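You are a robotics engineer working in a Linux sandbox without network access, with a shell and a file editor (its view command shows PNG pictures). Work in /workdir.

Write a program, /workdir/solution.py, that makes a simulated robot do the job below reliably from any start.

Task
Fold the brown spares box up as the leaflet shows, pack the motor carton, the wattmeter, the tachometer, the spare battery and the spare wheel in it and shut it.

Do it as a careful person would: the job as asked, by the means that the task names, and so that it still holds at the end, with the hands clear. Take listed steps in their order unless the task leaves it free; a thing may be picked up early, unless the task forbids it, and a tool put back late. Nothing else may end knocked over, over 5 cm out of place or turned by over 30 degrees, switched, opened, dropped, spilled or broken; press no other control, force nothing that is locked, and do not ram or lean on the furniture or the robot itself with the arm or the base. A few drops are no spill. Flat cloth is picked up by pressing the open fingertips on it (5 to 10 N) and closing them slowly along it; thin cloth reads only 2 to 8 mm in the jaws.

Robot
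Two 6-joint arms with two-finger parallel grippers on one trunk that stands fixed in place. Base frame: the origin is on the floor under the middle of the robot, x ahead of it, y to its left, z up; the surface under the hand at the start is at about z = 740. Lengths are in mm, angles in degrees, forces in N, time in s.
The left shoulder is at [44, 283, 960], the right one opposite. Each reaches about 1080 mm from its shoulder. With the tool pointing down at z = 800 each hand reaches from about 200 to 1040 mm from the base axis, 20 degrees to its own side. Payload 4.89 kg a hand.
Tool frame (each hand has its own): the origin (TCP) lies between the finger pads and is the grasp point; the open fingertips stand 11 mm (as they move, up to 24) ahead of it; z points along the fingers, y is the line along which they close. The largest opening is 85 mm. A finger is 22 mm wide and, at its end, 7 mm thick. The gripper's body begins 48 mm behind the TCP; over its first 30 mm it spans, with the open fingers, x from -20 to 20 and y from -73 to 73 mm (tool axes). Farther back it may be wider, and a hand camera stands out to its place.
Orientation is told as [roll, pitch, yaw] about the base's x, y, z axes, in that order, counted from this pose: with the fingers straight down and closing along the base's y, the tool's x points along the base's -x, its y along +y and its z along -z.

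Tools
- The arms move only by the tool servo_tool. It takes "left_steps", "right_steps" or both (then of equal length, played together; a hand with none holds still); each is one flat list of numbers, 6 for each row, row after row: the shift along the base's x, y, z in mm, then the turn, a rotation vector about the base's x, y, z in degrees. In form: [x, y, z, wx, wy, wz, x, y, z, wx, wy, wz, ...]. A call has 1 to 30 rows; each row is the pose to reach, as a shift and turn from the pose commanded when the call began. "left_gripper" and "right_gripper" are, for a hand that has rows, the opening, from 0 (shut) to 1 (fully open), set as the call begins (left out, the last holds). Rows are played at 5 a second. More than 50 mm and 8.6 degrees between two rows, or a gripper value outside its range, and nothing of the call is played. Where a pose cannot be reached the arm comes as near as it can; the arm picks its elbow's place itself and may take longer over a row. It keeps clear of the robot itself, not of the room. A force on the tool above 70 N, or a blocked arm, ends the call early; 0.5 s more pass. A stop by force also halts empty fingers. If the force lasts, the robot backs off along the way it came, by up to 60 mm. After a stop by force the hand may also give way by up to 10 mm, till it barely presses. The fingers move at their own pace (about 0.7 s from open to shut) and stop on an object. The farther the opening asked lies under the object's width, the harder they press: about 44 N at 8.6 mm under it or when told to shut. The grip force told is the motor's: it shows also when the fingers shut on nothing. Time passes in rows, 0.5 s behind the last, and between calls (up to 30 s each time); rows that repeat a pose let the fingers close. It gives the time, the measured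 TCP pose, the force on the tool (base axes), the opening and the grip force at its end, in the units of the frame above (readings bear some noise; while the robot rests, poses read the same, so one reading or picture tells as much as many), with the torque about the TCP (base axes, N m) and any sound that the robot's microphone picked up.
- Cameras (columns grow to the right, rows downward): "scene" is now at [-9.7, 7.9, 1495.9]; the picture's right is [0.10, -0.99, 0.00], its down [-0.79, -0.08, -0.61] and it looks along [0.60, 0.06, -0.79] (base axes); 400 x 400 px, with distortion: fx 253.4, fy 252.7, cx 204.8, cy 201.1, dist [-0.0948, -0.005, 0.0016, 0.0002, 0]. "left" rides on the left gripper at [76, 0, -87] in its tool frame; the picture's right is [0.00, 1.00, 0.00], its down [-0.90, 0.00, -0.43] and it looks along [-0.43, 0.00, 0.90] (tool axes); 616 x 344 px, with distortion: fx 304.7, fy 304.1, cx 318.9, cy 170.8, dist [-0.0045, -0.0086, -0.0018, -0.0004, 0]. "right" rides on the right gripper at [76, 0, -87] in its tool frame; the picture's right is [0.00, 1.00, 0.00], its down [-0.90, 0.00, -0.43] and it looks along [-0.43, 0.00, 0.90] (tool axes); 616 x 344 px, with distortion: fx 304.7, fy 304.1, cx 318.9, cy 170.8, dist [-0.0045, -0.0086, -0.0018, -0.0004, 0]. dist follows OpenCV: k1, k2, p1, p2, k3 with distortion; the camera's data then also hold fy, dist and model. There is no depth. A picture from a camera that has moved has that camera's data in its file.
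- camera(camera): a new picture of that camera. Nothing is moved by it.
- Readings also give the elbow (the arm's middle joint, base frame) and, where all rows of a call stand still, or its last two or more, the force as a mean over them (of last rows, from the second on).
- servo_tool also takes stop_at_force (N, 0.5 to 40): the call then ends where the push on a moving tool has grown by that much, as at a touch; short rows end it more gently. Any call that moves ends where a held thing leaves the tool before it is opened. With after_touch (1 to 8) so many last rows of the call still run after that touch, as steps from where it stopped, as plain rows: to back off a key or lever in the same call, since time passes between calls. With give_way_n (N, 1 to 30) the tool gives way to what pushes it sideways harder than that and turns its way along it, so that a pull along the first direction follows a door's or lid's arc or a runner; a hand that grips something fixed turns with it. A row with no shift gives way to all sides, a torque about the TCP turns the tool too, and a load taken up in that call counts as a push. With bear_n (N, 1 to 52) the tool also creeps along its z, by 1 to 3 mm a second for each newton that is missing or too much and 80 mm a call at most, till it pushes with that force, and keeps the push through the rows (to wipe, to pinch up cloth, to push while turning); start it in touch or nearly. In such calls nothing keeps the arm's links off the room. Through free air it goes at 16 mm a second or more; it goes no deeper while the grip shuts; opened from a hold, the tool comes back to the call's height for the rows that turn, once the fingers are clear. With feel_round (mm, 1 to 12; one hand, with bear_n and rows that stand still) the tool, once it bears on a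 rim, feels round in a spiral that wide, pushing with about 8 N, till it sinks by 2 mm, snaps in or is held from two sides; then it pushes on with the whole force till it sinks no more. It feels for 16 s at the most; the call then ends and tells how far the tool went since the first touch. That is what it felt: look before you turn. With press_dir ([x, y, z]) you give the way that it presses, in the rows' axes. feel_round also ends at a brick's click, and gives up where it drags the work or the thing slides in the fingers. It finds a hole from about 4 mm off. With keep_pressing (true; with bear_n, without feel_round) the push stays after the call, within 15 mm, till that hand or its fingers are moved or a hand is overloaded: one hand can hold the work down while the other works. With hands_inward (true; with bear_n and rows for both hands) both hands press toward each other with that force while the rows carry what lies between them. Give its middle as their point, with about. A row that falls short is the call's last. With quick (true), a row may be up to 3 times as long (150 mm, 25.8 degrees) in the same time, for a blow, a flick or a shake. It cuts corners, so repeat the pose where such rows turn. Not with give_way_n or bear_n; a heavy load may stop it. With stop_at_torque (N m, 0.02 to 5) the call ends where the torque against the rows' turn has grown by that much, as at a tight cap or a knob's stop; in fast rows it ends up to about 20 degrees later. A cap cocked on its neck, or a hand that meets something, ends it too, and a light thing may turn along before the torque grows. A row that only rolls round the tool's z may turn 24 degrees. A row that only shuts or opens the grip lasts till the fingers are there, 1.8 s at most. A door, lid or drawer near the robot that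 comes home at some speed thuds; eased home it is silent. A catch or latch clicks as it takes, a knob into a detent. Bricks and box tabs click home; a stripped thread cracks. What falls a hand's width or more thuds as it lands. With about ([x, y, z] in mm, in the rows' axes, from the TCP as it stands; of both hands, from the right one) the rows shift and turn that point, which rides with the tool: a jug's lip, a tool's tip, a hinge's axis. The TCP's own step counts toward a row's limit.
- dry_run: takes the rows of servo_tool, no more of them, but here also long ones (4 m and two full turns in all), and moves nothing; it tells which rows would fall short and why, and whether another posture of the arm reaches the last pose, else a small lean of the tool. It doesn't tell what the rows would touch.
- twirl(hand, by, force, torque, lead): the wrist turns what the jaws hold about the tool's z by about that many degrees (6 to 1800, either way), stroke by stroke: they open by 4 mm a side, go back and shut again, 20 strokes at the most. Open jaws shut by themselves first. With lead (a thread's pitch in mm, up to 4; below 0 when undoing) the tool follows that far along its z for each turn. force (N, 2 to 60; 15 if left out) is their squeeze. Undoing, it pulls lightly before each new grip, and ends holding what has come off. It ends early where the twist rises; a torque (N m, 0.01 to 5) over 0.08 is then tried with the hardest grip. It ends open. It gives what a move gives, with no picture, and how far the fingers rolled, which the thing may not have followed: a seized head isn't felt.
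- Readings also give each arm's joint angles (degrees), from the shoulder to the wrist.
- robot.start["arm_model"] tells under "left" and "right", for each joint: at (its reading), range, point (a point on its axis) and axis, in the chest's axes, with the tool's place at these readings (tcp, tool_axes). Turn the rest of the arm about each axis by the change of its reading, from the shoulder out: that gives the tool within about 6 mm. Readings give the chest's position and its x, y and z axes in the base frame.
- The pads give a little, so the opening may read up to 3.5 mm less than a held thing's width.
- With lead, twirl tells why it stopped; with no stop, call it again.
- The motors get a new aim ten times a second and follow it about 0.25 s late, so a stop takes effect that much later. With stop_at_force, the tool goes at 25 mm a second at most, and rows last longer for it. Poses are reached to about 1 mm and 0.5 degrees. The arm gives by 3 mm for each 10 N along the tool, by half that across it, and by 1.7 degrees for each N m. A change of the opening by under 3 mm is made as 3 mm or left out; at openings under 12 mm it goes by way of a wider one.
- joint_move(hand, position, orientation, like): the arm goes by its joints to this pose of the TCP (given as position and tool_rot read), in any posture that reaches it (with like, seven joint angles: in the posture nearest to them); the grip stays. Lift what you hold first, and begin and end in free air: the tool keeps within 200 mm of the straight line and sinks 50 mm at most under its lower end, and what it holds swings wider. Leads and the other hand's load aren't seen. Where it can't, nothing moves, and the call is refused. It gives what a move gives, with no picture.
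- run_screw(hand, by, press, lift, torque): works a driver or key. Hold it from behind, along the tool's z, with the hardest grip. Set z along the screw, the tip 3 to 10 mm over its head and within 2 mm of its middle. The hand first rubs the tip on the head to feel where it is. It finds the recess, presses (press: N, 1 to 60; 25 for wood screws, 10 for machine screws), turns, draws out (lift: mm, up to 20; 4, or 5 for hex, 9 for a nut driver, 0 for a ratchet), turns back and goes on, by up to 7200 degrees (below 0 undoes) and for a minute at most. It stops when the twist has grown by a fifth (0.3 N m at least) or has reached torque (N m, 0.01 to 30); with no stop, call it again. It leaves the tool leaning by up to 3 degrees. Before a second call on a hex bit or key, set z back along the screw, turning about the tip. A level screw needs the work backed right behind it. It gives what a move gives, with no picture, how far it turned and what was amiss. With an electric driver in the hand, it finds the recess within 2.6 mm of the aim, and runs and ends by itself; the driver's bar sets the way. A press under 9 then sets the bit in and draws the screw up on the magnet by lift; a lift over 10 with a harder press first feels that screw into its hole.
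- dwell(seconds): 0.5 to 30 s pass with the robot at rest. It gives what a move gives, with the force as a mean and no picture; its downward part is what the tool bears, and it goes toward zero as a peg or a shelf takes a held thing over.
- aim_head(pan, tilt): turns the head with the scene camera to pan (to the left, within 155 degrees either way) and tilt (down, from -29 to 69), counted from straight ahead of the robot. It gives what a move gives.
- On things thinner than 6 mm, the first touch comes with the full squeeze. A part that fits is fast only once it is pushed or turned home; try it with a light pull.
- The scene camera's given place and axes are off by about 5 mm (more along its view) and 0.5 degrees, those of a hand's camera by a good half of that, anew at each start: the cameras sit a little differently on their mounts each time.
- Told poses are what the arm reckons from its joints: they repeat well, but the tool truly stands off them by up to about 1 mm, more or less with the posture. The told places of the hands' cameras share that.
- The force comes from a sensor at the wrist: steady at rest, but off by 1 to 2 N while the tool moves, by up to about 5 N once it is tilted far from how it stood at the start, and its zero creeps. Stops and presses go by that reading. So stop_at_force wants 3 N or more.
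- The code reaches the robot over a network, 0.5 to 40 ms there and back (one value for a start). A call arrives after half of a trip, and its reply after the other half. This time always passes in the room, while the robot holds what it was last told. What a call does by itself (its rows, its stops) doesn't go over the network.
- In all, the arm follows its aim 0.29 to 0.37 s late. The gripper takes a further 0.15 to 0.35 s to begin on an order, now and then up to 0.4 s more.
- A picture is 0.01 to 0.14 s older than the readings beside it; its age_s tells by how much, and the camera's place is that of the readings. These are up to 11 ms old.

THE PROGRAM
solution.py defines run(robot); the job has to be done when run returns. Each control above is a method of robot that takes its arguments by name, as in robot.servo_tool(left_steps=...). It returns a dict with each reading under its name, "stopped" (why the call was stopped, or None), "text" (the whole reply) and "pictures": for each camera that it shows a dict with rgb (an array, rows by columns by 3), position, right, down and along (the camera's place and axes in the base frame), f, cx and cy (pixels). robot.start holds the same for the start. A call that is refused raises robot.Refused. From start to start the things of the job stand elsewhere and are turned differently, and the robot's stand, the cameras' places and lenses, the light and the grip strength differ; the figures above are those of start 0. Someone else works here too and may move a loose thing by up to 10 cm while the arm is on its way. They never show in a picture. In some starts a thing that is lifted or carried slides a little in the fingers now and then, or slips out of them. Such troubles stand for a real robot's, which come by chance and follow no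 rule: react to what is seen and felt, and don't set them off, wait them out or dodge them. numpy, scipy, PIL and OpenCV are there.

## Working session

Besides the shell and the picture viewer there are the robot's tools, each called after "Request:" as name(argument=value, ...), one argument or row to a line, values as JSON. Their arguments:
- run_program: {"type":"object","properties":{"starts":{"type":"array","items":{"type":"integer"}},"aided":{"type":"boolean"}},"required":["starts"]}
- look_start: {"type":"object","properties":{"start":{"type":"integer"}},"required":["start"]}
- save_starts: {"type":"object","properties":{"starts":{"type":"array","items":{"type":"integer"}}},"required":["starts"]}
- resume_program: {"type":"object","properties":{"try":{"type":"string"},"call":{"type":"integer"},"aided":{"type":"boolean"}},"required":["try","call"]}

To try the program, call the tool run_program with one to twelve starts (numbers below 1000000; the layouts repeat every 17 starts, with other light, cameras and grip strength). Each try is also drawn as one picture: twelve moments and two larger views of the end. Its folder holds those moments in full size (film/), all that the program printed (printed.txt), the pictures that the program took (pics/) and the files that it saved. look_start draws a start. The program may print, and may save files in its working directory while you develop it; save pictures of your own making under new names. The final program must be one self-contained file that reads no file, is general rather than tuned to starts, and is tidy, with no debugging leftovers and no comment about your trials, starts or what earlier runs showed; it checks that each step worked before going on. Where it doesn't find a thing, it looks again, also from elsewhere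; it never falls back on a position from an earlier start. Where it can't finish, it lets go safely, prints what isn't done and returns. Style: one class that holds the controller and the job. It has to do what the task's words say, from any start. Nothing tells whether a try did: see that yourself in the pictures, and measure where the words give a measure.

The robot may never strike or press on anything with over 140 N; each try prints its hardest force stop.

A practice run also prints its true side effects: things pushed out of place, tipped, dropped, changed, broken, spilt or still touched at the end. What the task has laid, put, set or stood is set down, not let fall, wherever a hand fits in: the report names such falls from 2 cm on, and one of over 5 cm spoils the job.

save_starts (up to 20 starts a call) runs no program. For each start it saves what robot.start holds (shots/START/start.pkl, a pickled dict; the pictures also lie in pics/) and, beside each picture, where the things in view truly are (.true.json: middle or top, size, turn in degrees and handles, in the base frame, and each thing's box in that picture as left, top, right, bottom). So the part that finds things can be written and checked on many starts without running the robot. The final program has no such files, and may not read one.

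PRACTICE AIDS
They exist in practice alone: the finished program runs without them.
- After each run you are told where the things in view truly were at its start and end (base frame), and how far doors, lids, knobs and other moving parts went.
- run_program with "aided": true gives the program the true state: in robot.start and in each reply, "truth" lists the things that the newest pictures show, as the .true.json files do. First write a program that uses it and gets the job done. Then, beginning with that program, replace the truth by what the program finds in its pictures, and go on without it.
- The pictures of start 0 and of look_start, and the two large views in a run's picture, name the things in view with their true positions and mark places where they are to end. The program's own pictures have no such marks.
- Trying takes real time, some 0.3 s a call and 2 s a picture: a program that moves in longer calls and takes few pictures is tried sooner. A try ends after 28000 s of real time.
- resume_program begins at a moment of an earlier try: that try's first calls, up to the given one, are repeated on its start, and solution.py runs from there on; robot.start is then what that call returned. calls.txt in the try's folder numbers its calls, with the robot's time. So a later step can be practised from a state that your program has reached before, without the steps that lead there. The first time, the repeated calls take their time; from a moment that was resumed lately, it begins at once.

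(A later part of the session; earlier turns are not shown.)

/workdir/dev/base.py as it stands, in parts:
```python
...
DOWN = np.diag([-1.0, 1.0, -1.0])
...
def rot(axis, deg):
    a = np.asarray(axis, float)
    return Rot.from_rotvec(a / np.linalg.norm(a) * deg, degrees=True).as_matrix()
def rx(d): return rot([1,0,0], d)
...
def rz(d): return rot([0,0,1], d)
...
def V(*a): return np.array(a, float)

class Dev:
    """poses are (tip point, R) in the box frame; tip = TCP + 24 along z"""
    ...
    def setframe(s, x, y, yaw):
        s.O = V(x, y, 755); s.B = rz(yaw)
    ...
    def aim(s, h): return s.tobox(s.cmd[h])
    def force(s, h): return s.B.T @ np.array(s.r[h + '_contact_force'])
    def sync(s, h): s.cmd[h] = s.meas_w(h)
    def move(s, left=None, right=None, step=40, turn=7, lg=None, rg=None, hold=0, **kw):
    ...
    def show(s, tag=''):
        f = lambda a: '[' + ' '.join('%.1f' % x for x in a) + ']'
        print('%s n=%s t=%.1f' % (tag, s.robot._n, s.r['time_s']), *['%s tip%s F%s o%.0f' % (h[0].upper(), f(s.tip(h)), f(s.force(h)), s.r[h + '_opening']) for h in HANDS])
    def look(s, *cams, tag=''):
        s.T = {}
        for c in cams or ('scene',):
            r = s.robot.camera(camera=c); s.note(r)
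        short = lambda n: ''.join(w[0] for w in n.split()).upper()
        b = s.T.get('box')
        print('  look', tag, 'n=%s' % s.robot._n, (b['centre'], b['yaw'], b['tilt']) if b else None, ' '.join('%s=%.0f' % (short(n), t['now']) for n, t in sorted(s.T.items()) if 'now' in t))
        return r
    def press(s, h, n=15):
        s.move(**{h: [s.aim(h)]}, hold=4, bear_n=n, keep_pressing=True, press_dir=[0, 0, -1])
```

Request:
resume_program(
  try="runs/008_start1",
  call=20,
  aided=true,
)

```text
start 1: the program ran to its end; ended at 41 s after 4 calls; force stops 0; side effects: order box is still touched; picture: runs/010_start1/film.png
truly, at the start (base frame, mm): brown spares box middle [640.0, -114.0, 756.0], turned 179.0 degrees; motor carton middle [733.0, 239.0, 766.0], turned -91.0 degrees; brown spares box inside top [640.0, -115.0, 758.0], turned 179.0 degrees; wattmeter middle [643.0, 240.0, 765.0], turned -91.0 degrees; tachometer middle [553.0, 240.0, 765.0], turned -91.0 degrees; spare battery middle [736.0, 128.0, 766.0], turned -178.0 degrees; spare wheel middle [562.0, 142.0, 763.0], turned -91.0 degrees; brown spares box right side middle [522.0, -113.0, 756.0], turned to 0.0 degrees (shut 90.0, open 0.0); brown spares box right back ear middle [521.0, -235.0, 756.0], turned to 0.0 degrees (shut 90.0, open 0.0); packing board middle [635.0, -155.0, 747.0], turned -91.0 degrees; brown spares box back wall middle [639.0, -237.0, 756.0], turned to -0.0 degrees (shut 90.0, open 0.0); brown spares box right front ear middle [523.0, 10.0, 756.0], turned to -0.0 degrees (shut 90.0, open 0.0); brown spares box front wall middle [641.0, 10.0, 756.0], turned to -0.0 degrees (shut 90.0, open 0.0); brown spares box right lid wing middle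 [530.0, -358.0, 756.0], turned to 0.0 degrees (shut 90.0, open 0.0); brown spares box wall top middle [641.0, 39.0, 756.0], turned to -0.0 degrees (shut 90.0, open 0.0); brown spares box left side middle [758.0, -115.0, 756.0], turned to 0.0 degrees (shut 90.0, open 0.0)
truly, at the end (base frame, mm): brown spares box middle [642.0, -114.0, 756.0], turned 180.0 degrees; motor carton middle [733.0, 239.0, 766.0], turned -91.0 degrees; brown spares box inside top [642.0, -116.0, 758.0], turned 180.0 degrees; wattmeter middle [643.0, 239.0, 765.0], turned -91.0 degrees; tachometer middle [553.0, 240.0, 765.0], turned -91.0 degrees; spare wheel middle [562.0, 142.0, 763.0], turned -91.0 degrees; brown spares box front wall middle [642.0, 9.0, 756.0], turned to 0.0 degrees (shut 90.0, open 0.0); brown spares box right side middle [523.0, -113.0, 756.0], turned to 0.0 degrees (shut 90.0, open 0.0); brown spares box wall top middle [643.0, 39.0, 757.0], turned to -0.0 degrees (shut 90.0, open 0.0); brown spares box right back ear middle [523.0, -236.0, 757.0], turned to 0.0 degrees (shut 90.0, open 0.0); brown spares box inner wall middle [643.0, 68.0, 757.0], turned to -0.0 degrees (shut 90.0, open 0.0); packing board middle [635.0, -155.0, 747.0], turned -91.0 degrees; brown spares box right front ear middle [524.0, 9.0, 756.0], turned to 0.0 degrees (shut 90.0, open 0.0); brown spares box left side middle [760.0, -115.0, 756.0], turned to 0.0 degrees (shut 90.0, open 0.0); brown spares box back wall middle [641.0, -237.0, 756.0], turned to 0.0 degrees (shut 90.0, open 0.0); brown spares box right lid wing middle [532.0, -358.0, 756.0], turned to 0.0 degrees (shut 90.0, open 0.0)
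truly, parts that move: brown spares box right side turns from 90 (shut) to 0 (open) degrees: 0 at the start, 0 to 11.8 on the way, 0 at the end; brown spares box right back ear turns from 90 (shut) to 0 (open) degrees: 0 at the start, 0 to 0 on the way, 0 at the end; brown spares box back wall turns from 90 (shut) to 0 (open) degrees: -0 at the start, -0 to -0 on the way, 0 at the end; brown spares box right front ear turns from 90 (shut) to 0 (open) degrees: -0 at the start, -0 to -0 on the way, 0 at the end; brown spares box front wall turns from 90 (shut) to 0 (open) degrees: -0 at the start, -0 to -0 on the way, 0 at the end; brown spares box right lid wing turns from 90 (shut) to 0 (open) degrees: 0 at the start, 0 to 0 on the way, 0 at the end; brown spares box wall top turns from 90 (shut) to 0 (open) degrees: -0 at the start, -0 to -0 on the way, -0 at the end; brown spares box left side turns from 90 (shut) to 0 (open) degrees: 0 at the start, 0 to 0 on the way, 0 at the end
lift 12 n=2 t=39.0 L tip[0.6 59.4 3.8] F[-7.4 1.6 40.9] o0 R tip[-154.0 -30.2 10.7] F[-9.9 1.7 -2.6] o0
lift 20 n=3 t=41.3 L tip[0.7 59.4 3.8] F[-7.2 1.2 40.9] o0 R tip[-147.3 -29.5 20.1] F[-0.0 0.3 -0.4] o0
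  look  n=4 ([642.0, -114.0, 756.0], 180.0, 0) BW=0 FW=0 IW=-0 LS=0 RBE=0 RFE=0 RLW=0 RS=0 WT=-0
  look  n=5 ([642.0, -114.0, 756.0], 180.0, 0) BW=0 FW=0 IW=-0 LS=0 RBE=0 RFE=0 RLW=0 RS=0 WT=-0
```

```bash
cd /workdir
cat >> dev/base.py <<'EOF'

def reach(w): return -57.2 + np.sqrt(57.5**2 - (w / 2 - 5.7)**2)
def at(point, R, local):
    return (np.asarray(point, float) - R @ np.asarray(local, float), R)
EOF
cat > dev/e2.py <<'EOF'
def run(robot):
    s = Dev(robot); s.setframe(640,-114,-0.6)
    s.cmd['right']=(s.cmd['right'][0], s.B@DOWN)
    s.cmd['left']=(s.cmd['left'][0], s.B@rx(-25)@DOWN)
    s.press('left',35)
    W=60; zt=reach(W)
    A=V(-11,-W/2-3.5,zt); Bf=V(-11,W/2+3.5,zt); D=W+7
    def Rr(yaw,roll): return rz(yaw)@rx(-roll)@DOWN
    R=Rr(4,-1.5)
    s.move(right=[at([-153,-60,12],R,A)],rg=W/85,hold=3)
    s.move(right=[at([-150,-60,-6],R,A)], stop_at_force=3, step=1.5); s.show('down')
    s.move(right=[s.aim('right')], hold=12, bear_n=11, press_dir=[1,0,0]); s.show('bear')
    p=s.aim('right')[0]+R@A; print(p)
    L=54.
    def arc(a): return p+V(L-L*np.cos(np.radians(a)), 0, L*np.sin(np.radians(a)))
    s.move(right=[at(arc(a)+V(a*0.08,0,0),Rr(4,np.degrees(L*np.sin(np.radians(a))/D)-1.5),A) for a in np.linspace(0,9,7)[1:]], hold=1); s.show('lift')
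    roll=np.degrees(L*np.sin(np.radians(9))/D)-1.5
    q=arc(9)+V(.7,0,0)
    s.move(right=[at(q,Rr(y,roll),A) for y in (3,2,1,0,-0.5)], hold=1); s.show('yaw')
    b=s.aim('right')[0]+s.aim('right')[1]@Bf
    s.move(right=[at(b,Rr(y,roll),Bf) for y in (-2,-4,-6)], hold=1); s.show('yaw2'); s.look('right')
    a0=9; R=Rr(-6,roll)
    for a in [20,30,45]:
        s.move(right=[at(b+arc(x)-arc(9),R,Bf) for x in np.linspace(a0,a,5)[1:]], hold=2); s.show('lift %d'%a); a0=a
        if s.force('right')[0]>-1: s.look('right'); return
    s.look('right')
    R=DOWN; C=V(-11,0,zt)
    for u,z in [(-115,30),(-93,30),(-74,30),(-59,25)]:
        s.move(right=[at(V(u,-27,z),R,C)],step=6,hold=2); s.show('push'); s.look('right')
        s.move(right=[at(V(min(u,-93),-27,30),R,C),at(V(-142,-27,25),R,C)],step=10,hold=2); s.show('back'); s.look('right')
        s.move(right=[at(V(min(u,-93),-27,30),R,C)],step=8)
EOF
cat dev/base.py dev/e2.py > solution.py
```

```text
(no output)
```

Request:
resume_program(
  try="runs/004_start1",
  call=13,
  aided=true,
)

```text
start 1: the program ran to its end; ended at 70 s after 32 calls; force stops 0; side effects: order box is still touched; order box right side is still touched; picture: runs/011_start1/film.png
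truly, at the start (base frame, mm): brown spares box middle [640.0, -114.0, 756.0], turned 179.0 degrees; motor carton middle [733.0, 239.0, 766.0], turned -91.0 degrees; brown spares box inside top [640.0, -115.0, 758.0], turned 179.0 degrees; wattmeter middle [643.0, 240.0, 765.0], turned -91.0 degrees; tachometer middle [553.0, 240.0, 765.0], turned -91.0 degrees; spare battery middle [736.0, 128.0, 766.0], turned -178.0 degrees; spare wheel middle [562.0, 142.0, 763.0], turned -91.0 degrees; brown spares box right side middle [522.0, -113.0, 756.0], turned to 0.0 degrees (shut 90.0, open 0.0); brown spares box right back ear middle [521.0, -235.0, 756.0], turned to 0.0 degrees (shut 90.0, open 0.0); packing board middle [635.0, -155.0, 747.0], turned -91.0 degrees; brown spares box back wall middle [639.0, -237.0, 756.0], turned to -0.0 degrees (shut 90.0, open 0.0); brown spares box right front ear middle [523.0, 10.0, 756.0], turned to -0.0 degrees (shut 90.0, open 0.0); brown spares box front wall middle [641.0, 10.0, 756.0], turned to -0.0 degrees (shut 90.0, open 0.0); brown spares box right lid wing middle [530.0, -358.0, 756.0], turned to 0.0 degrees (shut 90.0, open 0.0); brown spares box wall top middle [641.0, 39.0, 756.0], turned to -0.0 degrees (shut 90.0, open 0.0); brown spares box left side middle [758.0, -115.0, 756.0], turned to 0.0 degrees (shut 90.0, open 0.0)
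truly, at the end (base frame, mm): brown spares box middle [643.0, -114.0, 756.0], turned 180.0 degrees; motor carton middle [734.0, 239.0, 766.0], turned -91.0 degrees; brown spares box inside top [643.0, -116.0, 758.0], turned 180.0 degrees; wattmeter middle [644.0, 239.0, 765.0], turned -91.0 degrees; tachometer middle [554.0, 240.0, 765.0], turned -91.0 degrees; spare wheel middle [563.0, 142.0, 763.0], turned -91.0 degrees; brown spares box right side middle [553.0, -114.0, 783.0], turned to 91.7 degrees (shut 90.0, open 0.0); brown spares box front wall middle [644.0, 9.0, 756.0], turned to 0.0 degrees (shut 90.0, open 0.0); brown spares box wall top middle [644.0, 39.0, 757.0], turned to -0.0 degrees (shut 90.0, open 0.0); brown spares box right back ear middle [552.0, -237.0, 783.0], turned to -1.3 degrees (shut 90.0, open 0.0); brown spares box right front ear middle [552.0, 8.0, 783.0], turned to -1.3 degrees (shut 90.0, open 0.0); packing board middle [635.0, -156.0, 747.0], turned -91.0 degrees; brown spares box inner wall middle [644.0, 68.0, 757.0], turned to -0.0 degrees (shut 90.0, open 0.0); brown spares box left front ear middle [762.0, 8.0, 757.0], turned to 0.0 degrees (shut 90.0, open 0.0); brown spares box left side middle [761.0, -115.0, 756.0], turned to 0.0 degrees (shut 90.0, open 0.0); brown spares box back wall middle [643.0, -238.0, 756.0], turned to 0.0 degrees (shut 90.0, open 0.0)
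truly, parts that move: brown spares box right side turns from 90 (shut) to 0 (open) degrees: 0 at the start, 0 to 142 on the way, 91.7 at the end; brown spares box right back ear turns from 90 (shut) to 0 (open) degrees: 0 at the start, -14.9 to 0 on the way, -1.3 at the end; brown spares box back wall turns from 90 (shut) to 0 (open) degrees: -0 at the start, -0 to -0 on the way, 0 at the end; brown spares box right front ear turns from 90 (shut) to 0 (open) degrees: -0 at the start, -14.9 to -0 on the way, -1.3 at the end; brown spares box front wall turns from 90 (shut) to 0 (open) degrees: -0 at the start, -0 to -0 on the way, 0 at the end; brown spares box right lid wing turns from 90 (shut) to 0 (open) degrees: 0 at the start, 0 to 0 on the way, 0 at the end; brown spares box wall top turns from 90 (shut) to 0 (open) degrees: -0 at the start, -0 to -0 on the way, -0 at the end; brown spares box left side turns from 90 (shut) to 0 (open) degrees: 0 at the start, 0 to 0 on the way, 0 at the end
 1.4 34.4] o0 R tip[-157.0 -27.5 -4.6] F[-9.9 -0.1 2.5] o60
[-143.63916797  -60.29045685   -0.38340101]
lift n=6 t=36.2 L tip[0.9 59.5 3.9] F[-6.3 1.3 34.1] o0 R tip[-155.7 -28.5 -2.1] F[-10.0 -2.6 -1.9] o60
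yaw n=7 t=38.0 L tip[1.1 59.5 3.9] F[-5.8 1.3 34.1] o0 R tip[-153.9 -27.8 -2.1] F[-11.8 -2.1 -0.6] o60
yaw2 n=8 t=39.5 L tip[1.3 59.5 3.9] F[-5.3 1.1 34.0] o0 R tip[-156.9 -26.3 -1.7] F[-12.1 -1.2 -0.4] o59
  look  n=9 ([641.0, -114.0, 756.0], 180.0, 0) FW=0 IW=-0 LFE=0 LS=0 RBE=0 RFE=0 RS=7 WT=-0
lift 20 n=10 t=41.4 L tip[1.5 59.6 4.0] F[-4.7 1.1 33.8] o0 R tip[-154.8 -26.3 7.5] F[-13.4 -1.6 -2.2] o59
lift 30 n=11 t=43.2 L tip[1.7 59.6 4.0] F[-4.1 0.9 33.8] o0 R tip[-150.4 -26.1 17.3] F[-12.5 -0.4 0.6] o60
lift 45 n=12 t=45.1 L tip[1.8 59.6 4.0] F[-3.4 0.7 33.8] o0 R tip[-141.0 -25.3 29.6] F[-10.5 -0.2 3.3] o60
  look  n=13 ([642.0, -114.0, 756.0], 180.0, 0) FW=0 IW=-0 LFE=0 LS=0 RBE=0 RFE=0 RS=47 WT=-0
push n=14 t=46.8 L tip[2.0 59.6 4.0] F[-3.3 0.6 33.7] o0 R tip[-123.9 -26.2 26.7] F[-7.0 -0.1 3.2] o60
  look  n=15 ([642.0, -114.0, 756.0], 180.0, 0) FW=0 IW=-0 LFE=0 LS=0 RBE=0 RFE=0 RS=65 WT=-0
back n=16 t=48.7 L tip[2.0 59.6 4.0] F[-3.6 0.9 34.1] o0 R tip[-149.0 -26.3 19.9] F[0.3 0.3 0.4] o60
  look  n=17 ([642.0, -114.0, 756.0], 180.0, 0) FW=0 IW=-0 LFE=0 LS=0 RBE=0 RFE=0 RS=31 WT=-0
push n=19 t=52.0 L tip[2.2 59.4 3.9] F[-3.2 1.1 36.1] o0 R tip[-101.9 -27.0 25.2] F[-4.6 0.7 1.3] o60
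  look  n=20 ([643.0, -114.0, 756.0], 180.0, 0) FW=0 IW=-0 LFE=0 LS=0 RBE=0 RFE=0 RS=90 WT=-0
back n=21 t=54.3 L tip[2.2 59.3 3.9] F[-3.3 1.0 36.2] o0 R tip[-149.0 -26.5 20.4] F[0.1 0.8 -0.2] o60
  look  n=22 ([643.0, -114.0, 756.0], 180.0, 0) FW=0 IW=-0 LFE=0 LS=0 RBE=0 RFE=0 RS=45 WT=-0
push n=24 t=58.2 L tip[2.5 59.3 3.9] F[-2.7 1.0 35.7] o0 R tip[-82.8 -26.6 23.8] F[-5.5 0.7 -0.4] o60
  look  n=25 ([643.0, -114.0, 756.0], 180.0, 0) BW=0 FW=0 IW=-0 LFE=0 RBE=0 RFE=0 RS=124 WT=-0
back n=26 t=60.7 L tip[2.6 59.2 3.9] F[-2.7 0.7 36.1] o0 R tip[-148.9 -26.1 20.2] F[0.5 -0.2 -0.1] o60
  look  n=27 ([643.0, -114.0, 756.0], 180.0, 0) FW=0 IW=-0 LFE=0 LS=0 RBE=0 RFE=0 RS=63 WT=-0
push n=29 t=65.1 L tip[2.7 59.2 3.9] F[-1.4 0.2 35.1] o0 R tip[-70.1 -27.0 20.6] F[-12.8 1.0 3.0] o60
  look  n=30 ([643.0, -114.0, 756.0], 180.0, 0) BW=0 FW=0 IW=-0 LFE=0 RBE=-15 RFE=-15 RS=142 WT=-0
back n=31 t=68.0 L tip[2.9 59.3 4.0] F[-1.9 0.6 35.6] o0 R tip[-149.1 -26.4 19.8] F[0.6 -0.2 -0.7] o60
  look  n=32 ([643.0, -114.0, 756.0], 180.0, 0) FW=0 IW=-0 LFE=0 LS=0 RBE=-1 RFE=-1 RS=73 WT=-0
```

```bash
cd /workdir
grep -n "58.2" runs/011_start1/calls.txt; cat > dev/e2.py <<'EOF'
def run(robot):
    s = Dev(robot); s.setframe(640,-114,-0.6)
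    s.cmd['right']=(s.cmd['right'][0], s.B@DOWN)
    s.cmd['left']=(s.cmd['left'][0], s.B@rx(-25)@DOWN)
    W=60; zt=reach(W); R=DOWN; C=V(-11,0,zt)
    def back(): 
        s.move(right=[at(V(-93,-27,30),R,C),at(V(-130,-27,25),R,C)],step=15,hold=1); s.look('right')
    for i in range(3):
        s.r=robot.dwell(seconds=4); s.show('dwell')
    back()
    for i in range(3):
        s.move(right=[at(V(-93,-27,30),R,C),at(V(-74,-27,30),R,C),at(V(-93,-27,30),R,C),at(V(-120,-27,30),R,C)],step=15)
    back()
    # front ear with closed tip
    s.move(right=[(V(-140,-27,90),R),(V(-135,140,90),R),(V(-135,140,28),R)],rg=0); s.show('ear')
    H=V(-103,94.5,28)
    def pt(b,r=42): 
        b=np.radians(b); return H+r*V(np.sin(b),np.cos(b),0)+12*V(-np.cos(b),np.sin(b),0)
    s.move(left=[(V(0,60,30),rx(-25)@DOWN),(V(50,-20,60),rx(-25)@DOWN),(V(50,-20,5),rx(-25)@DOWN)]); s.press('left',20)
    b0=0
    for b in (45,90,135,165):
        s.move(right=[(pt(x),R) for x in np.arange(b0,b+1,15)],step=10,hold=2); s.show('ear %d'%b); s.look('right'); b0=b
    s.move(right=[(pt(x),R) for x in np.arange(165,20,-15)],step=15,hold=2); s.show('ear off'); s.look('right','left')
EOF
cat dev/base.py dev/e2.py > solution.py
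```

```text
36:36 58.2 s servo_tool
37:37 58.2 s camera
```

Request:
resume_program(
  try="runs/011_start1",
  call=36,
  aided=true,
)

```text
start 1: the program ran to its end; ended at 99 s after 24 calls; force stops 0; side effects: none; picture: runs/012_start1/film.png
truly, at the start (base frame, mm): brown spares box middle [640.0, -114.0, 756.0], turned 179.0 degrees; motor carton middle [733.0, 239.0, 766.0], turned -91.0 degrees; brown spares box inside top [640.0, -115.0, 758.0], turned 179.0 degrees; wattmeter middle [643.0, 240.0, 765.0], turned -91.0 degrees; tachometer middle [553.0, 240.0, 765.0], turned -91.0 degrees; spare battery middle [736.0, 128.0, 766.0], turned -178.0 degrees; spare wheel middle [562.0, 142.0, 763.0], turned -91.0 degrees; brown spares box right side middle [522.0, -113.0, 756.0], turned to 0.0 degrees (shut 90.0, open 0.0); brown spares box right back ear middle [521.0, -235.0, 756.0], turned to 0.0 degrees (shut 90.0, open 0.0); packing board middle [635.0, -155.0, 747.0], turned -91.0 degrees; brown spares box back wall middle [639.0, -237.0, 756.0], turned to -0.0 degrees (shut 90.0, open 0.0); brown spares box right front ear middle [523.0, 10.0, 756.0], turned to -0.0 degrees (shut 90.0, open 0.0); brown spares box front wall middle [641.0, 10.0, 756.0], turned to -0.0 degrees (shut 90.0, open 0.0); brown spares box right lid wing middle [530.0, -358.0, 756.0], turned to 0.0 degrees (shut 90.0, open 0.0); brown spares box wall top middle [641.0, 39.0, 756.0], turned to -0.0 degrees (shut 90.0, open 0.0); brown spares box left side middle [758.0, -115.0, 756.0], turned to 0.0 degrees (shut 90.0, open 0.0)
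truly, at the end (base frame, mm): brown spares box middle [644.0, -114.0, 756.0], turned 180.0 degrees; motor carton middle [734.0, 239.0, 766.0], turned -91.0 degrees; brown spares box inside top [644.0, -116.0, 758.0], turned 180.0 degrees; wattmeter middle [644.0, 239.0, 765.0], turned -91.0 degrees; tachometer middle [554.0, 240.0, 765.0], turned -91.0 degrees; spare battery middle [737.0, 128.0, 766.0], turned -178.0 degrees; spare wheel middle [563.0, 142.0, 763.0], turned -91.0 degrees; packing board middle [635.0, -156.0, 747.0], turned -91.0 degrees; brown spares box right front ear middle [545.0, 8.0, 782.0], turned to 0.0 degrees (shut 90.0, open 0.0); brown spares box left side middle [762.0, -115.0, 757.0], turned to 0.0 degrees (shut 90.0, open 0.0); brown spares box front wall middle [644.0, 9.0, 757.0], turned to 0.1 degrees (shut 90.0, open 0.0); brown spares box right side middle [544.0, -114.0, 782.0], turned to 73.1 degrees (shut 90.0, open 0.0); brown spares box left front ear middle [762.0, 8.0, 757.0], turned to 0.0 degrees (shut 90.0, open 0.0); brown spares box wall top middle [644.0, 39.0, 757.0], turned to -0.0 degrees (shut 90.0, open 0.0); brown spares box back wall middle [643.0, -238.0, 757.0], turned to 0.0 degrees (shut 90.0, open 0.0); brown spares box left back ear middle [761.0, -237.0, 757.0], turned to 0.1 degrees (shut 90.0, open 0.0)
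truly, parts that move: brown spares box right side turns from 90 (shut) to 0 (open) degrees: 0 at the start, 0 to 123.7 on the way, 73.1 at the end; brown spares box right back ear turns from 90 (shut) to 0 (open) degrees: 0 at the start, 0 to 0 on the way, 0 at the end; brown spares box back wall turns from 90 (shut) to 0 (open) degrees: -0 at the start, -0 to 0.1 on the way, 0 at the end; brown spares box right front ear turns from 90 (shut) to 0 (open) degrees: -0 at the start, -0 to -0 on the way, 0 at the end; brown spares box front wall turns from 90 (shut) to 0 (open) degrees: -0 at the start, -0 to 0.1 on the way, 0.1 at the end; brown spares box right lid wing turns from 90 (shut) to 0 (open) degrees: 0 at the start, 0 to 0 on the way, 0 at the end; brown spares box wall top turns from 90 (shut) to 0 (open) degrees: -0 at the start, -0 to -0 on the way, -0 at the end; brown spares box left side turns from 90 (shut) to 0 (open) degrees: 0 at the start, 0 to 0 on the way, 0 at the end
dwell n=2 t=62.7 L tip[2.9 59.3 3.9] F[-2.2 0.4 35.7] o0 R tip[-82.6 -27.0 24.0] F[-5.1 0.6 0.0] o60
dwell n=3 t=67.2 L tip[3.1 59.3 3.9] F[-1.6 0.2 35.4] o0 R tip[-82.4 -27.0 24.0] F[-4.6 0.4 -0.2] o60
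dwell n=4 t=71.8 L tip[3.2 59.2 3.9] F[-1.4 0.1 35.5] o0 R tip[-81.9 -26.9 24.1] F[-3.9 0.4 -0.1] o60
  look  n=6 ([644.0, -114.0, 756.0], 180.0, 0) BW=0 FW=0 IW=-0 LS=0 RBE=0 RFE=0 RLW=0 RS=73 WT=-0
  look  n=11 ([644.0, -114.0, 756.0], 180.0, 0) BW=0 FW=0 IW=-0 LS=0 RBE=0 RFE=0 RLW=0 RS=73 WT=-0
   # ['right hand out of reach, approached as far as the arm can: row 7 (row 7: the arm would meet the other arm; short by 33.0 mm and 0.0 degrees)']
ear n=12 t=84.6 L tip[3.1 59.2 3.7] F[-1.6 -0.3 36.1] o0 R tip[-134.7 107.0 91.0] F[0.2 0.0 -0.7] o0
   # ['left hand out of reach, approached as far as the arm can: row 4 (row 4: the arm would meet the other arm; short by 32.0 mm and 0.0 degrees)']
   # ["left hand out of reach, approached as far as the arm can: row 2 (row 2: the arm would meet the robot's body; short by 0.0 mm and 0.0 degrees)"]
   # ['right hand out of reach, approached as far as the arm can: row 1 (row 1: the arm would meet the other arm; short by 3.0 mm and 0.0 degrees)']
ear 45 n=15 t=89.1 L tip[31.6 5.8 7.1] F[-0.2 -0.7 -0.1] o0 R tip[-131.2 106.7 90.7] F[0.2 -0.2 -0.3] o0
  look  n=16 ([644.0, -114.0, 756.0], 180.0, 0) BW=0 FW=0 IW=-0 LBE=0 LS=0 RBE=0 RFE=0 RS=73 WT=-0
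ear 90 n=17 t=91.5 L tip[31.6 5.7 7.1] F[-0.2 -1.1 -0.1] o0 R tip[-110.8 80.2 90.7] F[-0.3 0.5 -0.9] o0
  look  n=18 ([644.0, -114.0, 756.0], 180.0, 0) BW=0 FW=0 IW=-0 LBE=0 LS=0 RFE=0 RS=73 WT=-0
ear 135 n=19 t=94.0 L tip[31.6 5.7 7.1] F[-0.3 -1.0 -0.2] o0 R tip[-114.4 47.1 91.0] F[0.2 0.4 0.5] o0
  look  n=20 ([644.0, -114.0, 756.0], 180.0, 0) BW=0 FW=0 IW=-0 LBE=0 LS=0 RFE=0 RS=73 WT=-0
ear 165 n=21 t=96.1 L tip[31.6 5.7 7.1] F[-0.3 -1.0 -0.3] o0 R tip[-129.9 31.0 91.5] F[-0.5 0.4 -0.4] o0
  look  n=22 ([644.0, -114.0, 756.0], 180.0, 0) BW=0 FW=0 IW=-0 LBE=0 LS=0 RFE=0 RS=73 WT=-0
   # ['right hand out of reach, approached as far as the arm can: row 9 (row 9: the arm would meet the other arm; short by 9.0 mm and 0.0 degrees)']
ear off n=23 t=98.6 L tip[31.5 5.8 7.1] F[-0.3 -1.0 -0.2] o0 R tip[-124.5 101.9 90.9] F[0.5 -0.1 -0.4] o0
  look  n=25 ([644.0, -114.0, 756.0], 180.0, 0) BW=0 FW=0 IW=-0 LBE=0 LFE=0 LS=0 RFE=0 RS=73 WT=-0
```

```bash
cd /workdir
cat > dev/e2.py <<'EOF'
def run(robot):
    s = Dev(robot); s.setframe(640,-114,-0.6)
    s.cmd['right']=(s.cmd['right'][0], s.B@DOWN)
    s.cmd['left']=(s.cmd['left'][0], s.B@rx(-25)@DOWN)
    W=60; zt=reach(W); R=DOWN; C=V(-11,0,zt)
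    def back(): 
        s.move(right=[at(V(-93,-27,30),R,C),at(V(-130,-27,25),R,C)],step=15,hold=1); s.look('right')
    def push(): s.move(right=[at(V(-93,-27,30),R,C),at(V(-73,-27,30),R,C)],step=15)
    for ds in ([5],[25],[30,30]):
        t=time.time()
        for d in ds: s.r=robot.dwell(seconds=d)
        s.show('dwell %s real %.1f'%(ds,time.time()-t)); back()
        if ds!=[30,30]: push()
    s.move(left=[(V(0,60,70),rx(-25)@DOWN),(V(-135,140,90),DOWN),(V(-135,140,30),DOWN)], right=[(V(-135,-27,90),R),(V(-20,-70,90),rx(15)@R),(V(-20,-70,8),rx(15)@R)],rg=0); s.show('ear')
    s.press('right',20); s.look('right')
    H=V(-96,94.5,28)
    def pt(b,r=42): 
        b=np.radians(b); return H+r*V(np.sin(b),np.cos(b),0)+12*V(-np.cos(b),np.sin(b),0)
    b0=0
    for b in (45,90,135,165):
        s.move(left=[(pt(x),R) for x in np.arange(b0,b+1,15)],step=10,hold=2); s.show('ear %d'%b); s.look('left'); b0=b
    s.r=robot.dwell(seconds=5)
    s.move(left=[(pt(x),R) for x in np.arange(165,20,-15)],step=15,hold=2); s.show('ear off'); s.look('right','left')
EOF
cat dev/base.py dev/e2.py > solution.py
```

```text
(no output)
```

Request:
resume_program(
  try="runs/011_start1",
  call=36,
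  aided=true,
)

```text
start 1: the program ran to its end; ended at 183 s after 27 calls; force stops 0; side effects: order box is still touched; picture: runs/013_start1/film.png
truly, at the start (base frame, mm): brown spares box middle [640.0, -114.0, 756.0], turned 179.0 degrees; motor carton middle [733.0, 239.0, 766.0], turned -91.0 degrees; brown spares box inside top [640.0, -115.0, 758.0], turned 179.0 degrees; wattmeter middle [643.0, 240.0, 765.0], turned -91.0 degrees; tachometer middle [553.0, 240.0, 765.0], turned -91.0 degrees; spare battery middle [736.0, 128.0, 766.0], turned -178.0 degrees; spare wheel middle [562.0, 142.0, 763.0], turned -91.0 degrees; brown spares box right side middle [522.0, -113.0, 756.0], turned to 0.0 degrees (shut 90.0, open 0.0); brown spares box right back ear middle [521.0, -235.0, 756.0], turned to 0.0 degrees (shut 90.0, open 0.0); packing board middle [635.0, -155.0, 747.0], turned -91.0 degrees; brown spares box back wall middle [639.0, -237.0, 756.0], turned to -0.0 degrees (shut 90.0, open 0.0); brown spares box right front ear middle [523.0, 10.0, 756.0], turned to -0.0 degrees (shut 90.0, open 0.0); brown spares box front wall middle [641.0, 10.0, 756.0], turned to -0.0 degrees (shut 90.0, open 0.0); brown spares box right lid wing middle [530.0, -358.0, 756.0], turned to 0.0 degrees (shut 90.0, open 0.0); brown spares box wall top middle [641.0, 39.0, 756.0], turned to -0.0 degrees (shut 90.0, open 0.0); brown spares box left side middle [758.0, -115.0, 756.0], turned to 0.0 degrees (shut 90.0, open 0.0)
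truly, at the end (base frame, mm): brown spares box middle [649.0, -119.0, 756.0], turned 179.0 degrees; brown spares box inside top [649.0, -121.0, 758.0], turned 179.0 degrees; wattmeter middle [644.0, 239.0, 765.0], turned -91.0 degrees; tachometer middle [554.0, 240.0, 765.0], turned -91.0 degrees; spare wheel middle [563.0, 142.0, 763.0], turned -91.0 degrees; packing board middle [635.0, -156.0, 747.0], turned -91.0 degrees; brown spares box right front ear middle [569.0, -31.0, 794.0], turned to 102.0 degrees (shut 90.0, open 0.0); brown spares box back wall middle [647.0, -243.0, 757.0], turned to 0.2 degrees (shut 90.0, open 0.0); brown spares box right back ear middle [541.0, -240.0, 779.0], turned to 0.0 degrees (shut 90.0, open 0.0); brown spares box wall top middle [652.0, 34.0, 757.0], turned to 0.8 degrees (shut 90.0, open 0.0); brown spares box front wall middle [652.0, 4.0, 757.0], turned to -0.0 degrees (shut 90.0, open 0.0); brown spares box right side middle [543.0, -117.0, 779.0], turned to 57.1 degrees (shut 90.0, open 0.0); brown spares box inner wall middle [653.0, 63.0, 757.0], turned to 0.6 degrees (shut 90.0, open 0.0); brown spares box left side middle [767.0, -122.0, 757.0], turned to 0.1 degrees (shut 90.0, open 0.0); brown spares box lid middle [644.0, -361.0, 757.0], turned to -0.2 degrees (shut 90.0, open 0.0); brown spares box right lid wing middle [536.0, -362.0, 757.0], turned to 0.0 degrees (shut 90.0, open 0.0)
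truly, parts that move: brown spares box right side turns from 90 (shut) to 0 (open) degrees: 0 at the start, 0 to 123.7 on the way, 57.1 at the end; brown spares box right back ear turns from 90 (shut) to 0 (open) degrees: 0 at the start, 0 to 0 on the way, 0 at the end; brown spares box back wall turns from 90 (shut) to 0 (open) degrees: -0 at the start, -0 to 0.2 on the way, 0.2 at the end; brown spares box right front ear turns from 90 (shut) to 0 (open) degrees: -0 at the start, -0 to 172 on the way, 102 at the end; brown spares box front wall turns from 90 (shut) to 0 (open) degrees: -0 at the start, -0 to 0.1 on the way, -0 at the end; brown spares box right lid wing turns from 90 (shut) to 0 (open) degrees: 0 at the start, 0 to 0 on the way, 0 at the end; brown spares box wall top turns from 90 (shut) to 0 (open) degrees: -0 at the start, -0 to 0.8 on the way, 0.8 at the end; brown spares box left side turns from 90 (shut) to 0 (open) degrees: 0 at the start, 0 to 0.1 on the way, 0.1 at the end
dwell [5] real 7.7 n=2 t=63.7 L tip[2.9 59.3 3.9] F[-2.0 0.3 35.7] o0 R tip[-82.6 -27.0 24.0] F[-4.8 0.5 -0.3] o60
  look  n=4 ([643.0, -114.0, 756.0], 180.0, 0) BW=0 FW=0 IW=-0 LS=0 RBE=0 RFE=0 RLW=0 RS=72 WT=-0
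dwell [25] real 32.8 n=6 t=92.8 L tip[3.3 59.4 4.0] F[0.1 -0.1 35.2] o0 R tip[-83.1 -26.9 25.1] F[-3.6 -0.7 0.6] o60
  look  n=8 ([644.0, -114.0, 756.0], 180.0, 0) BW=0 FW=0 IW=-0 LS=0 RBE=0 RFE=0 RLW=0 RS=72 WT=-0
dwell [30, 30] real 86.6 n=11 t=157.4 L tip[4.1 59.2 4.1] F[1.9 -0.8 34.9] o0 R tip[-83.2 -27.3 25.6] F[-3.7 -0.2 0.0] o60
  look  n=13 ([645.0, -114.0, 756.0], -180.0, 0) BW=0 FW=0 IW=-0 LBE=0 LS=0 RBE=0 RFE=0 RS=72 WT=-0
ear n=14 t=162.6 L tip[-137.6 140.9 11.5] F[-0.5 0.4 -0.7] o0 R tip[-18.0 -69.7 8.5] F[-0.3 0.6 0.2] o0
  look  n=16 ([645.0, -114.0, 756.0], -180.0, 0) BW=0 FW=0 IW=-0 LBE=0 LS=0 RBE=0 RFE=0 RS=72 WT=-0
ear 45 n=17 t=167.2 L tip[-77.7 133.2 10.6] F[-1.3 1.1 0.8] o0 R tip[-17.7 -69.8 2.3] F[-3.2 0.2 19.9] o0
  look  n=18 ([645.0, -114.0, 756.0], -180.0, 0) BW=0 FW=-0 IW=-0 LS=0 L=-0 RBE=0 RFE=36 RS=93 WT=-0
ear 90 n=19 t=169.7 L tip[-57.1 107.9 13.2] F[-2.5 8.8 7.2] o0 R tip[-16.6 -72.1 2.2] F[-1.5 -6.3 20.4] o0
  look  n=20 ([649.0, -120.0, 756.0], 179.0, 0) BW=0 FW=-0 IW=1 LS=0 L=-0 RBE=0 RFE=79 RS=92 WT=1
ear 135 n=21 t=172.1 L tip[-60.7 73.3 10.6] F[1.6 0.3 0.7] o0 R tip[-16.5 -72.2 2.2] F[-1.7 -5.8 21.3] o0
  look  n=22 ([650.0, -120.0, 756.0], 179.0, 0) BW=0 FW=-0 IW=1 LS=0 L=-0 RBE=0 RFE=152 RS=72 WT=1
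ear 165 n=23 t=174.2 L tip[-74.0 58.4 12.1] F[5.7 3.9 2.8] o0 R tip[-16.5 -72.0 2.2] F[-1.7 -5.7 21.1] o0
  look  n=24 ([649.0, -120.0, 756.0], 179.0, 0) BW=0 FW=-0 IW=1 LS=0 L=-0 RBE=0 RFE=172 RS=41 WT=1
ear off n=26 t=182.8 L tip[-88.7 137.0 10.5] F[0.4 -0.3 -0.3] o0 R tip[-16.5 -71.7 2.2] F[-2.0 -4.5 21.2] o0
  look  n=28 ([649.0, -119.0, 756.0], 179.0, 0) BW=0 FW=-0 IW=1 LS=0 L=-0 RBE=0 RFE=102 RS=57 WT=1
```

```bash
cd /workdir
cat > dev/job.py <<'EOF'
U, W_, Z = V(1,0,0), V(0,1,0), V(0,0,1)
def cs(d): return np.cos(np.radians(d))
def sn(d): return np.sin(np.radians(d))

class Job(Dev):
    def away(s, h, d=(0,0,25), g=None):
        p, R = s.aim(h)
        s.move(**{h: [(p + V(*d), R)], h[0] + 'g': g}, hold=1); s.sync(h)
    def transit(s, z=110, lg=None, rg=None, **goals):
        paths = {}
        for h, (p, R) in goals.items():
            p0, R0 = s.aim(h); zz = max(z, p0[2], p[2])
            paths[h] = [(V(p0[0], p0[1], max(z, p0[2])), R0), (V(p[0], p[1], max(z, p[2])), R), (V(*p), R)]
        return s.move(**paths, lg=lg, rg=rg, step=45, turn=8)
    def pin(s, h, n=28):
        s.move(**{h: [s.aim(h)]}, hold=5, bear_n=n, keep_pressing=True, press_dir=[0, 0, -1])
    def edge_start(s, H, e, L, cam, W=60):
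        """pose over the start of a lift; cam=+1 camera outward"""
        t = np.cross(Z, e); x = cam * e
        R0 = np.column_stack([x, np.cross(-Z, x), -Z])
        D = W + 7; zt = reach(W)
        A = R0.T @ (-11 * e + t * D / 2 - Z * zt); Bf = R0.T @ (-11 * e - t * D / 2 - Z * zt)
        def Rr(yaw, roll): return rz(yaw) @ rot(e, roll) @ R0
        return t, R0, A, Bf, D, Rr, at(H + e * (L + 7) + t * D / 2 + 10 * Z, Rr(4, -1.5), A)
    def lift(s, h, H, e, L, cam, W=60, push=11, top=45, rise=8.5):
        t, R0, A, Bf, D, Rr, start = s.edge_start(H, e, L, cam, W)
        R = Rr(4, -1.5)
        s.move(**{h: [at(H + e * (L + 5) + t * D / 2 - 6 * Z, R, A)]}, stop_at_force=3, step=2); s.show('down')
        s.move(**{h: [s.aim(h)]}, hold=10, bear_n=push, press_dir=-e); s.show('bear')
        p = s.aim(h)[0] + R @ A
        shift = (p - H) @ e - L
        print('   edge off', round(shift, 1), 'z', round(p[2], 1))
        def arc(a): return p - e * (L - L * cs(a)) + Z * L * sn(a)
        a1 = np.degrees(np.arcsin(rise / L)); roll = np.degrees(rise / D) - 1.5
        q = arc(a1) - 0.7 * e
        path = [at(arc(a1 * k) - 0.7 * k * e, Rr(4, (roll + 1.5) * k - 1.5), A) for k in np.linspace(0, 1, 7)[1:]]
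        path += [at(q, Rr(y, roll), A) for y in (3, 2, 1, 0, -0.5)]
        b = path[-1][0] + path[-1][1] @ Bf
        path += [at(b, Rr(y, roll), Bf) for y in (-2, -4, -6)]
        R = Rr(-6, roll)
        path += [at(b + arc(a) - arc(a1), R, Bf) for a in np.linspace(a1, 22, 7)[1:]]
        s.move(**{h: path}, hold=1); s.show('22')
        s.move(**{h: [at(b + arc(a) - arc(a1), R, Bf) for a in np.linspace(22, top, 7)[1:]]}); s.show('top')
        return R0, (A + Bf) / 2
    def pusher(s, H, e, L, r, a):
        if a <= 90: return H + e * (L * cs(a) + 1.5) + Z * min(L * sn(a) - 8, r)
        return H + e * (r * cs(a) + 1.5 * sn(a)) + Z * (r * sn(a) + 1.5 - 1.5 * cs(a))
    def overfold(s, h, H, e, L, R0, C, amax, a0=55, wait=3):
        r = 0.72 * L
        s.move(**{h: [at(s.pusher(H, e, L, r, a), R0, C) for a in np.linspace(a0, amax, 12)]}, hold=int(wait * 5)); s.show('over')
        s.move(**{h: [at(s.pusher(H, e, L, r, a), R0, C) for a in np.linspace(amax, 50, 6)[1:]]}); s.sync(h)
    def ear(s, h, su, sv, amax, R=DOWN, wait=2, z=22):
        H = V(su * 96, sv * 94.5, z); n = -su * U; d = sv * W_
        def pt(b, r=41):
            m = -n * cs(b) + d * sn(b)
            return H + r * (d * cs(b) + n * sn(b)) + m * (11 * abs(m @ R[:, 0]) + 9 * abs(m @ R[:, 1]) + 1.5)
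        s.transit(z=85, **{h: (pt(0) - n * 24, R), h[0] + 'g': 0})
        s.move(**{h: [(pt(b), R) for b in np.linspace(0, amax, 14)]}, step=12, hold=int(wait * 5)); s.show('ear')
        s.move(**{h: [(pt(b), R) for b in np.linspace(amax, 50, 6)[1:]]}, step=20)
EOF
cat > dev/e3.py <<'EOF'
def run(robot):
    s = Job(robot); s.setframe(640,-114,-0.6)
    RL = rx(-25)@DOWN
    H=V(-91.5,-25,0)
    s.transit(left=(V(35,65,12),RL), right=s.edge_start(H,-U,54,1)[-1], lg=0, rg=60/85)
    s.pin('left'); s.show('pin')
    R0,C=s.lift('right',H,-U,54,1)
    s.overfold('right',H,-U,54,R0,C,138); s.look('right')
    s.away('left',(0,15,60))
    R=rz(90)@DOWN
    s.transit(z=85,left=(V(0,120,120),RL),right=(V(-95,-25,22),R),rg=.6)
    s.move(right=[(V(-90,-25,22),R)],rg=0,hold=4); s.show('grip')
    s.move(right=[(V(-160,-60,22),R)],step=15); s.show('drag')
    s.away('right',(0,0,0),.5); s.away('right',(0,0,70)); s.look('right')
    b=s.T['box']; s.setframe(b['centre'][0],b['centre'][1],-0.6)
    H=V(91.5,-25,0)
    s.transit(left=(V(-30,65,12),RL), right=s.edge_start(H,U,54,-1)[-1], lg=0, rg=60/85)
    s.pin('left'); s.show('pin')
    R0,C=s.lift('right',H,U,54,-1)
    s.overfold('right',H,U,54,R0,C,138); s.look('right')
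    s.away('left',(0,15,60))
    RR = rx(20)@DOWN
    s.transit(left=(V(-60,140,100),DOWN), right=(V(0,-65,12),RR), rg=0)
    s.pin('right',20)
    s.ear('left',-1,1,130); s.look('left')
    s.ear('left',1,1,130); s.look('left')
    s.away('right',(0,-15,60))
    s.transit(right=(V(60,-140,100),DOWN), left=(V(0,30,12),rx(-20)@DOWN))
    s.pin('left',20)
    s.ear('right',1,-1,150,wait=3); s.look('right')
    s.ear('right',-1,-1,150,wait=3); s.look('right')
    s.away('left',(0,15,70))
    H=V(-10,96.5,0)
    s.transit(left=s.edge_start(H,W_,112.5,1,50)[-1], right=(V(0,-20,12),RR), lg=50/85)
    s.pin('right',25); s.look('left','right')
    R0,C=s.lift('left',H,W_,112.5,1,50,push=8); s.look('left','right')
EOF
cat dev/base.py dev/job.py dev/e3.py > solution.py
```

```text
(no output)
```

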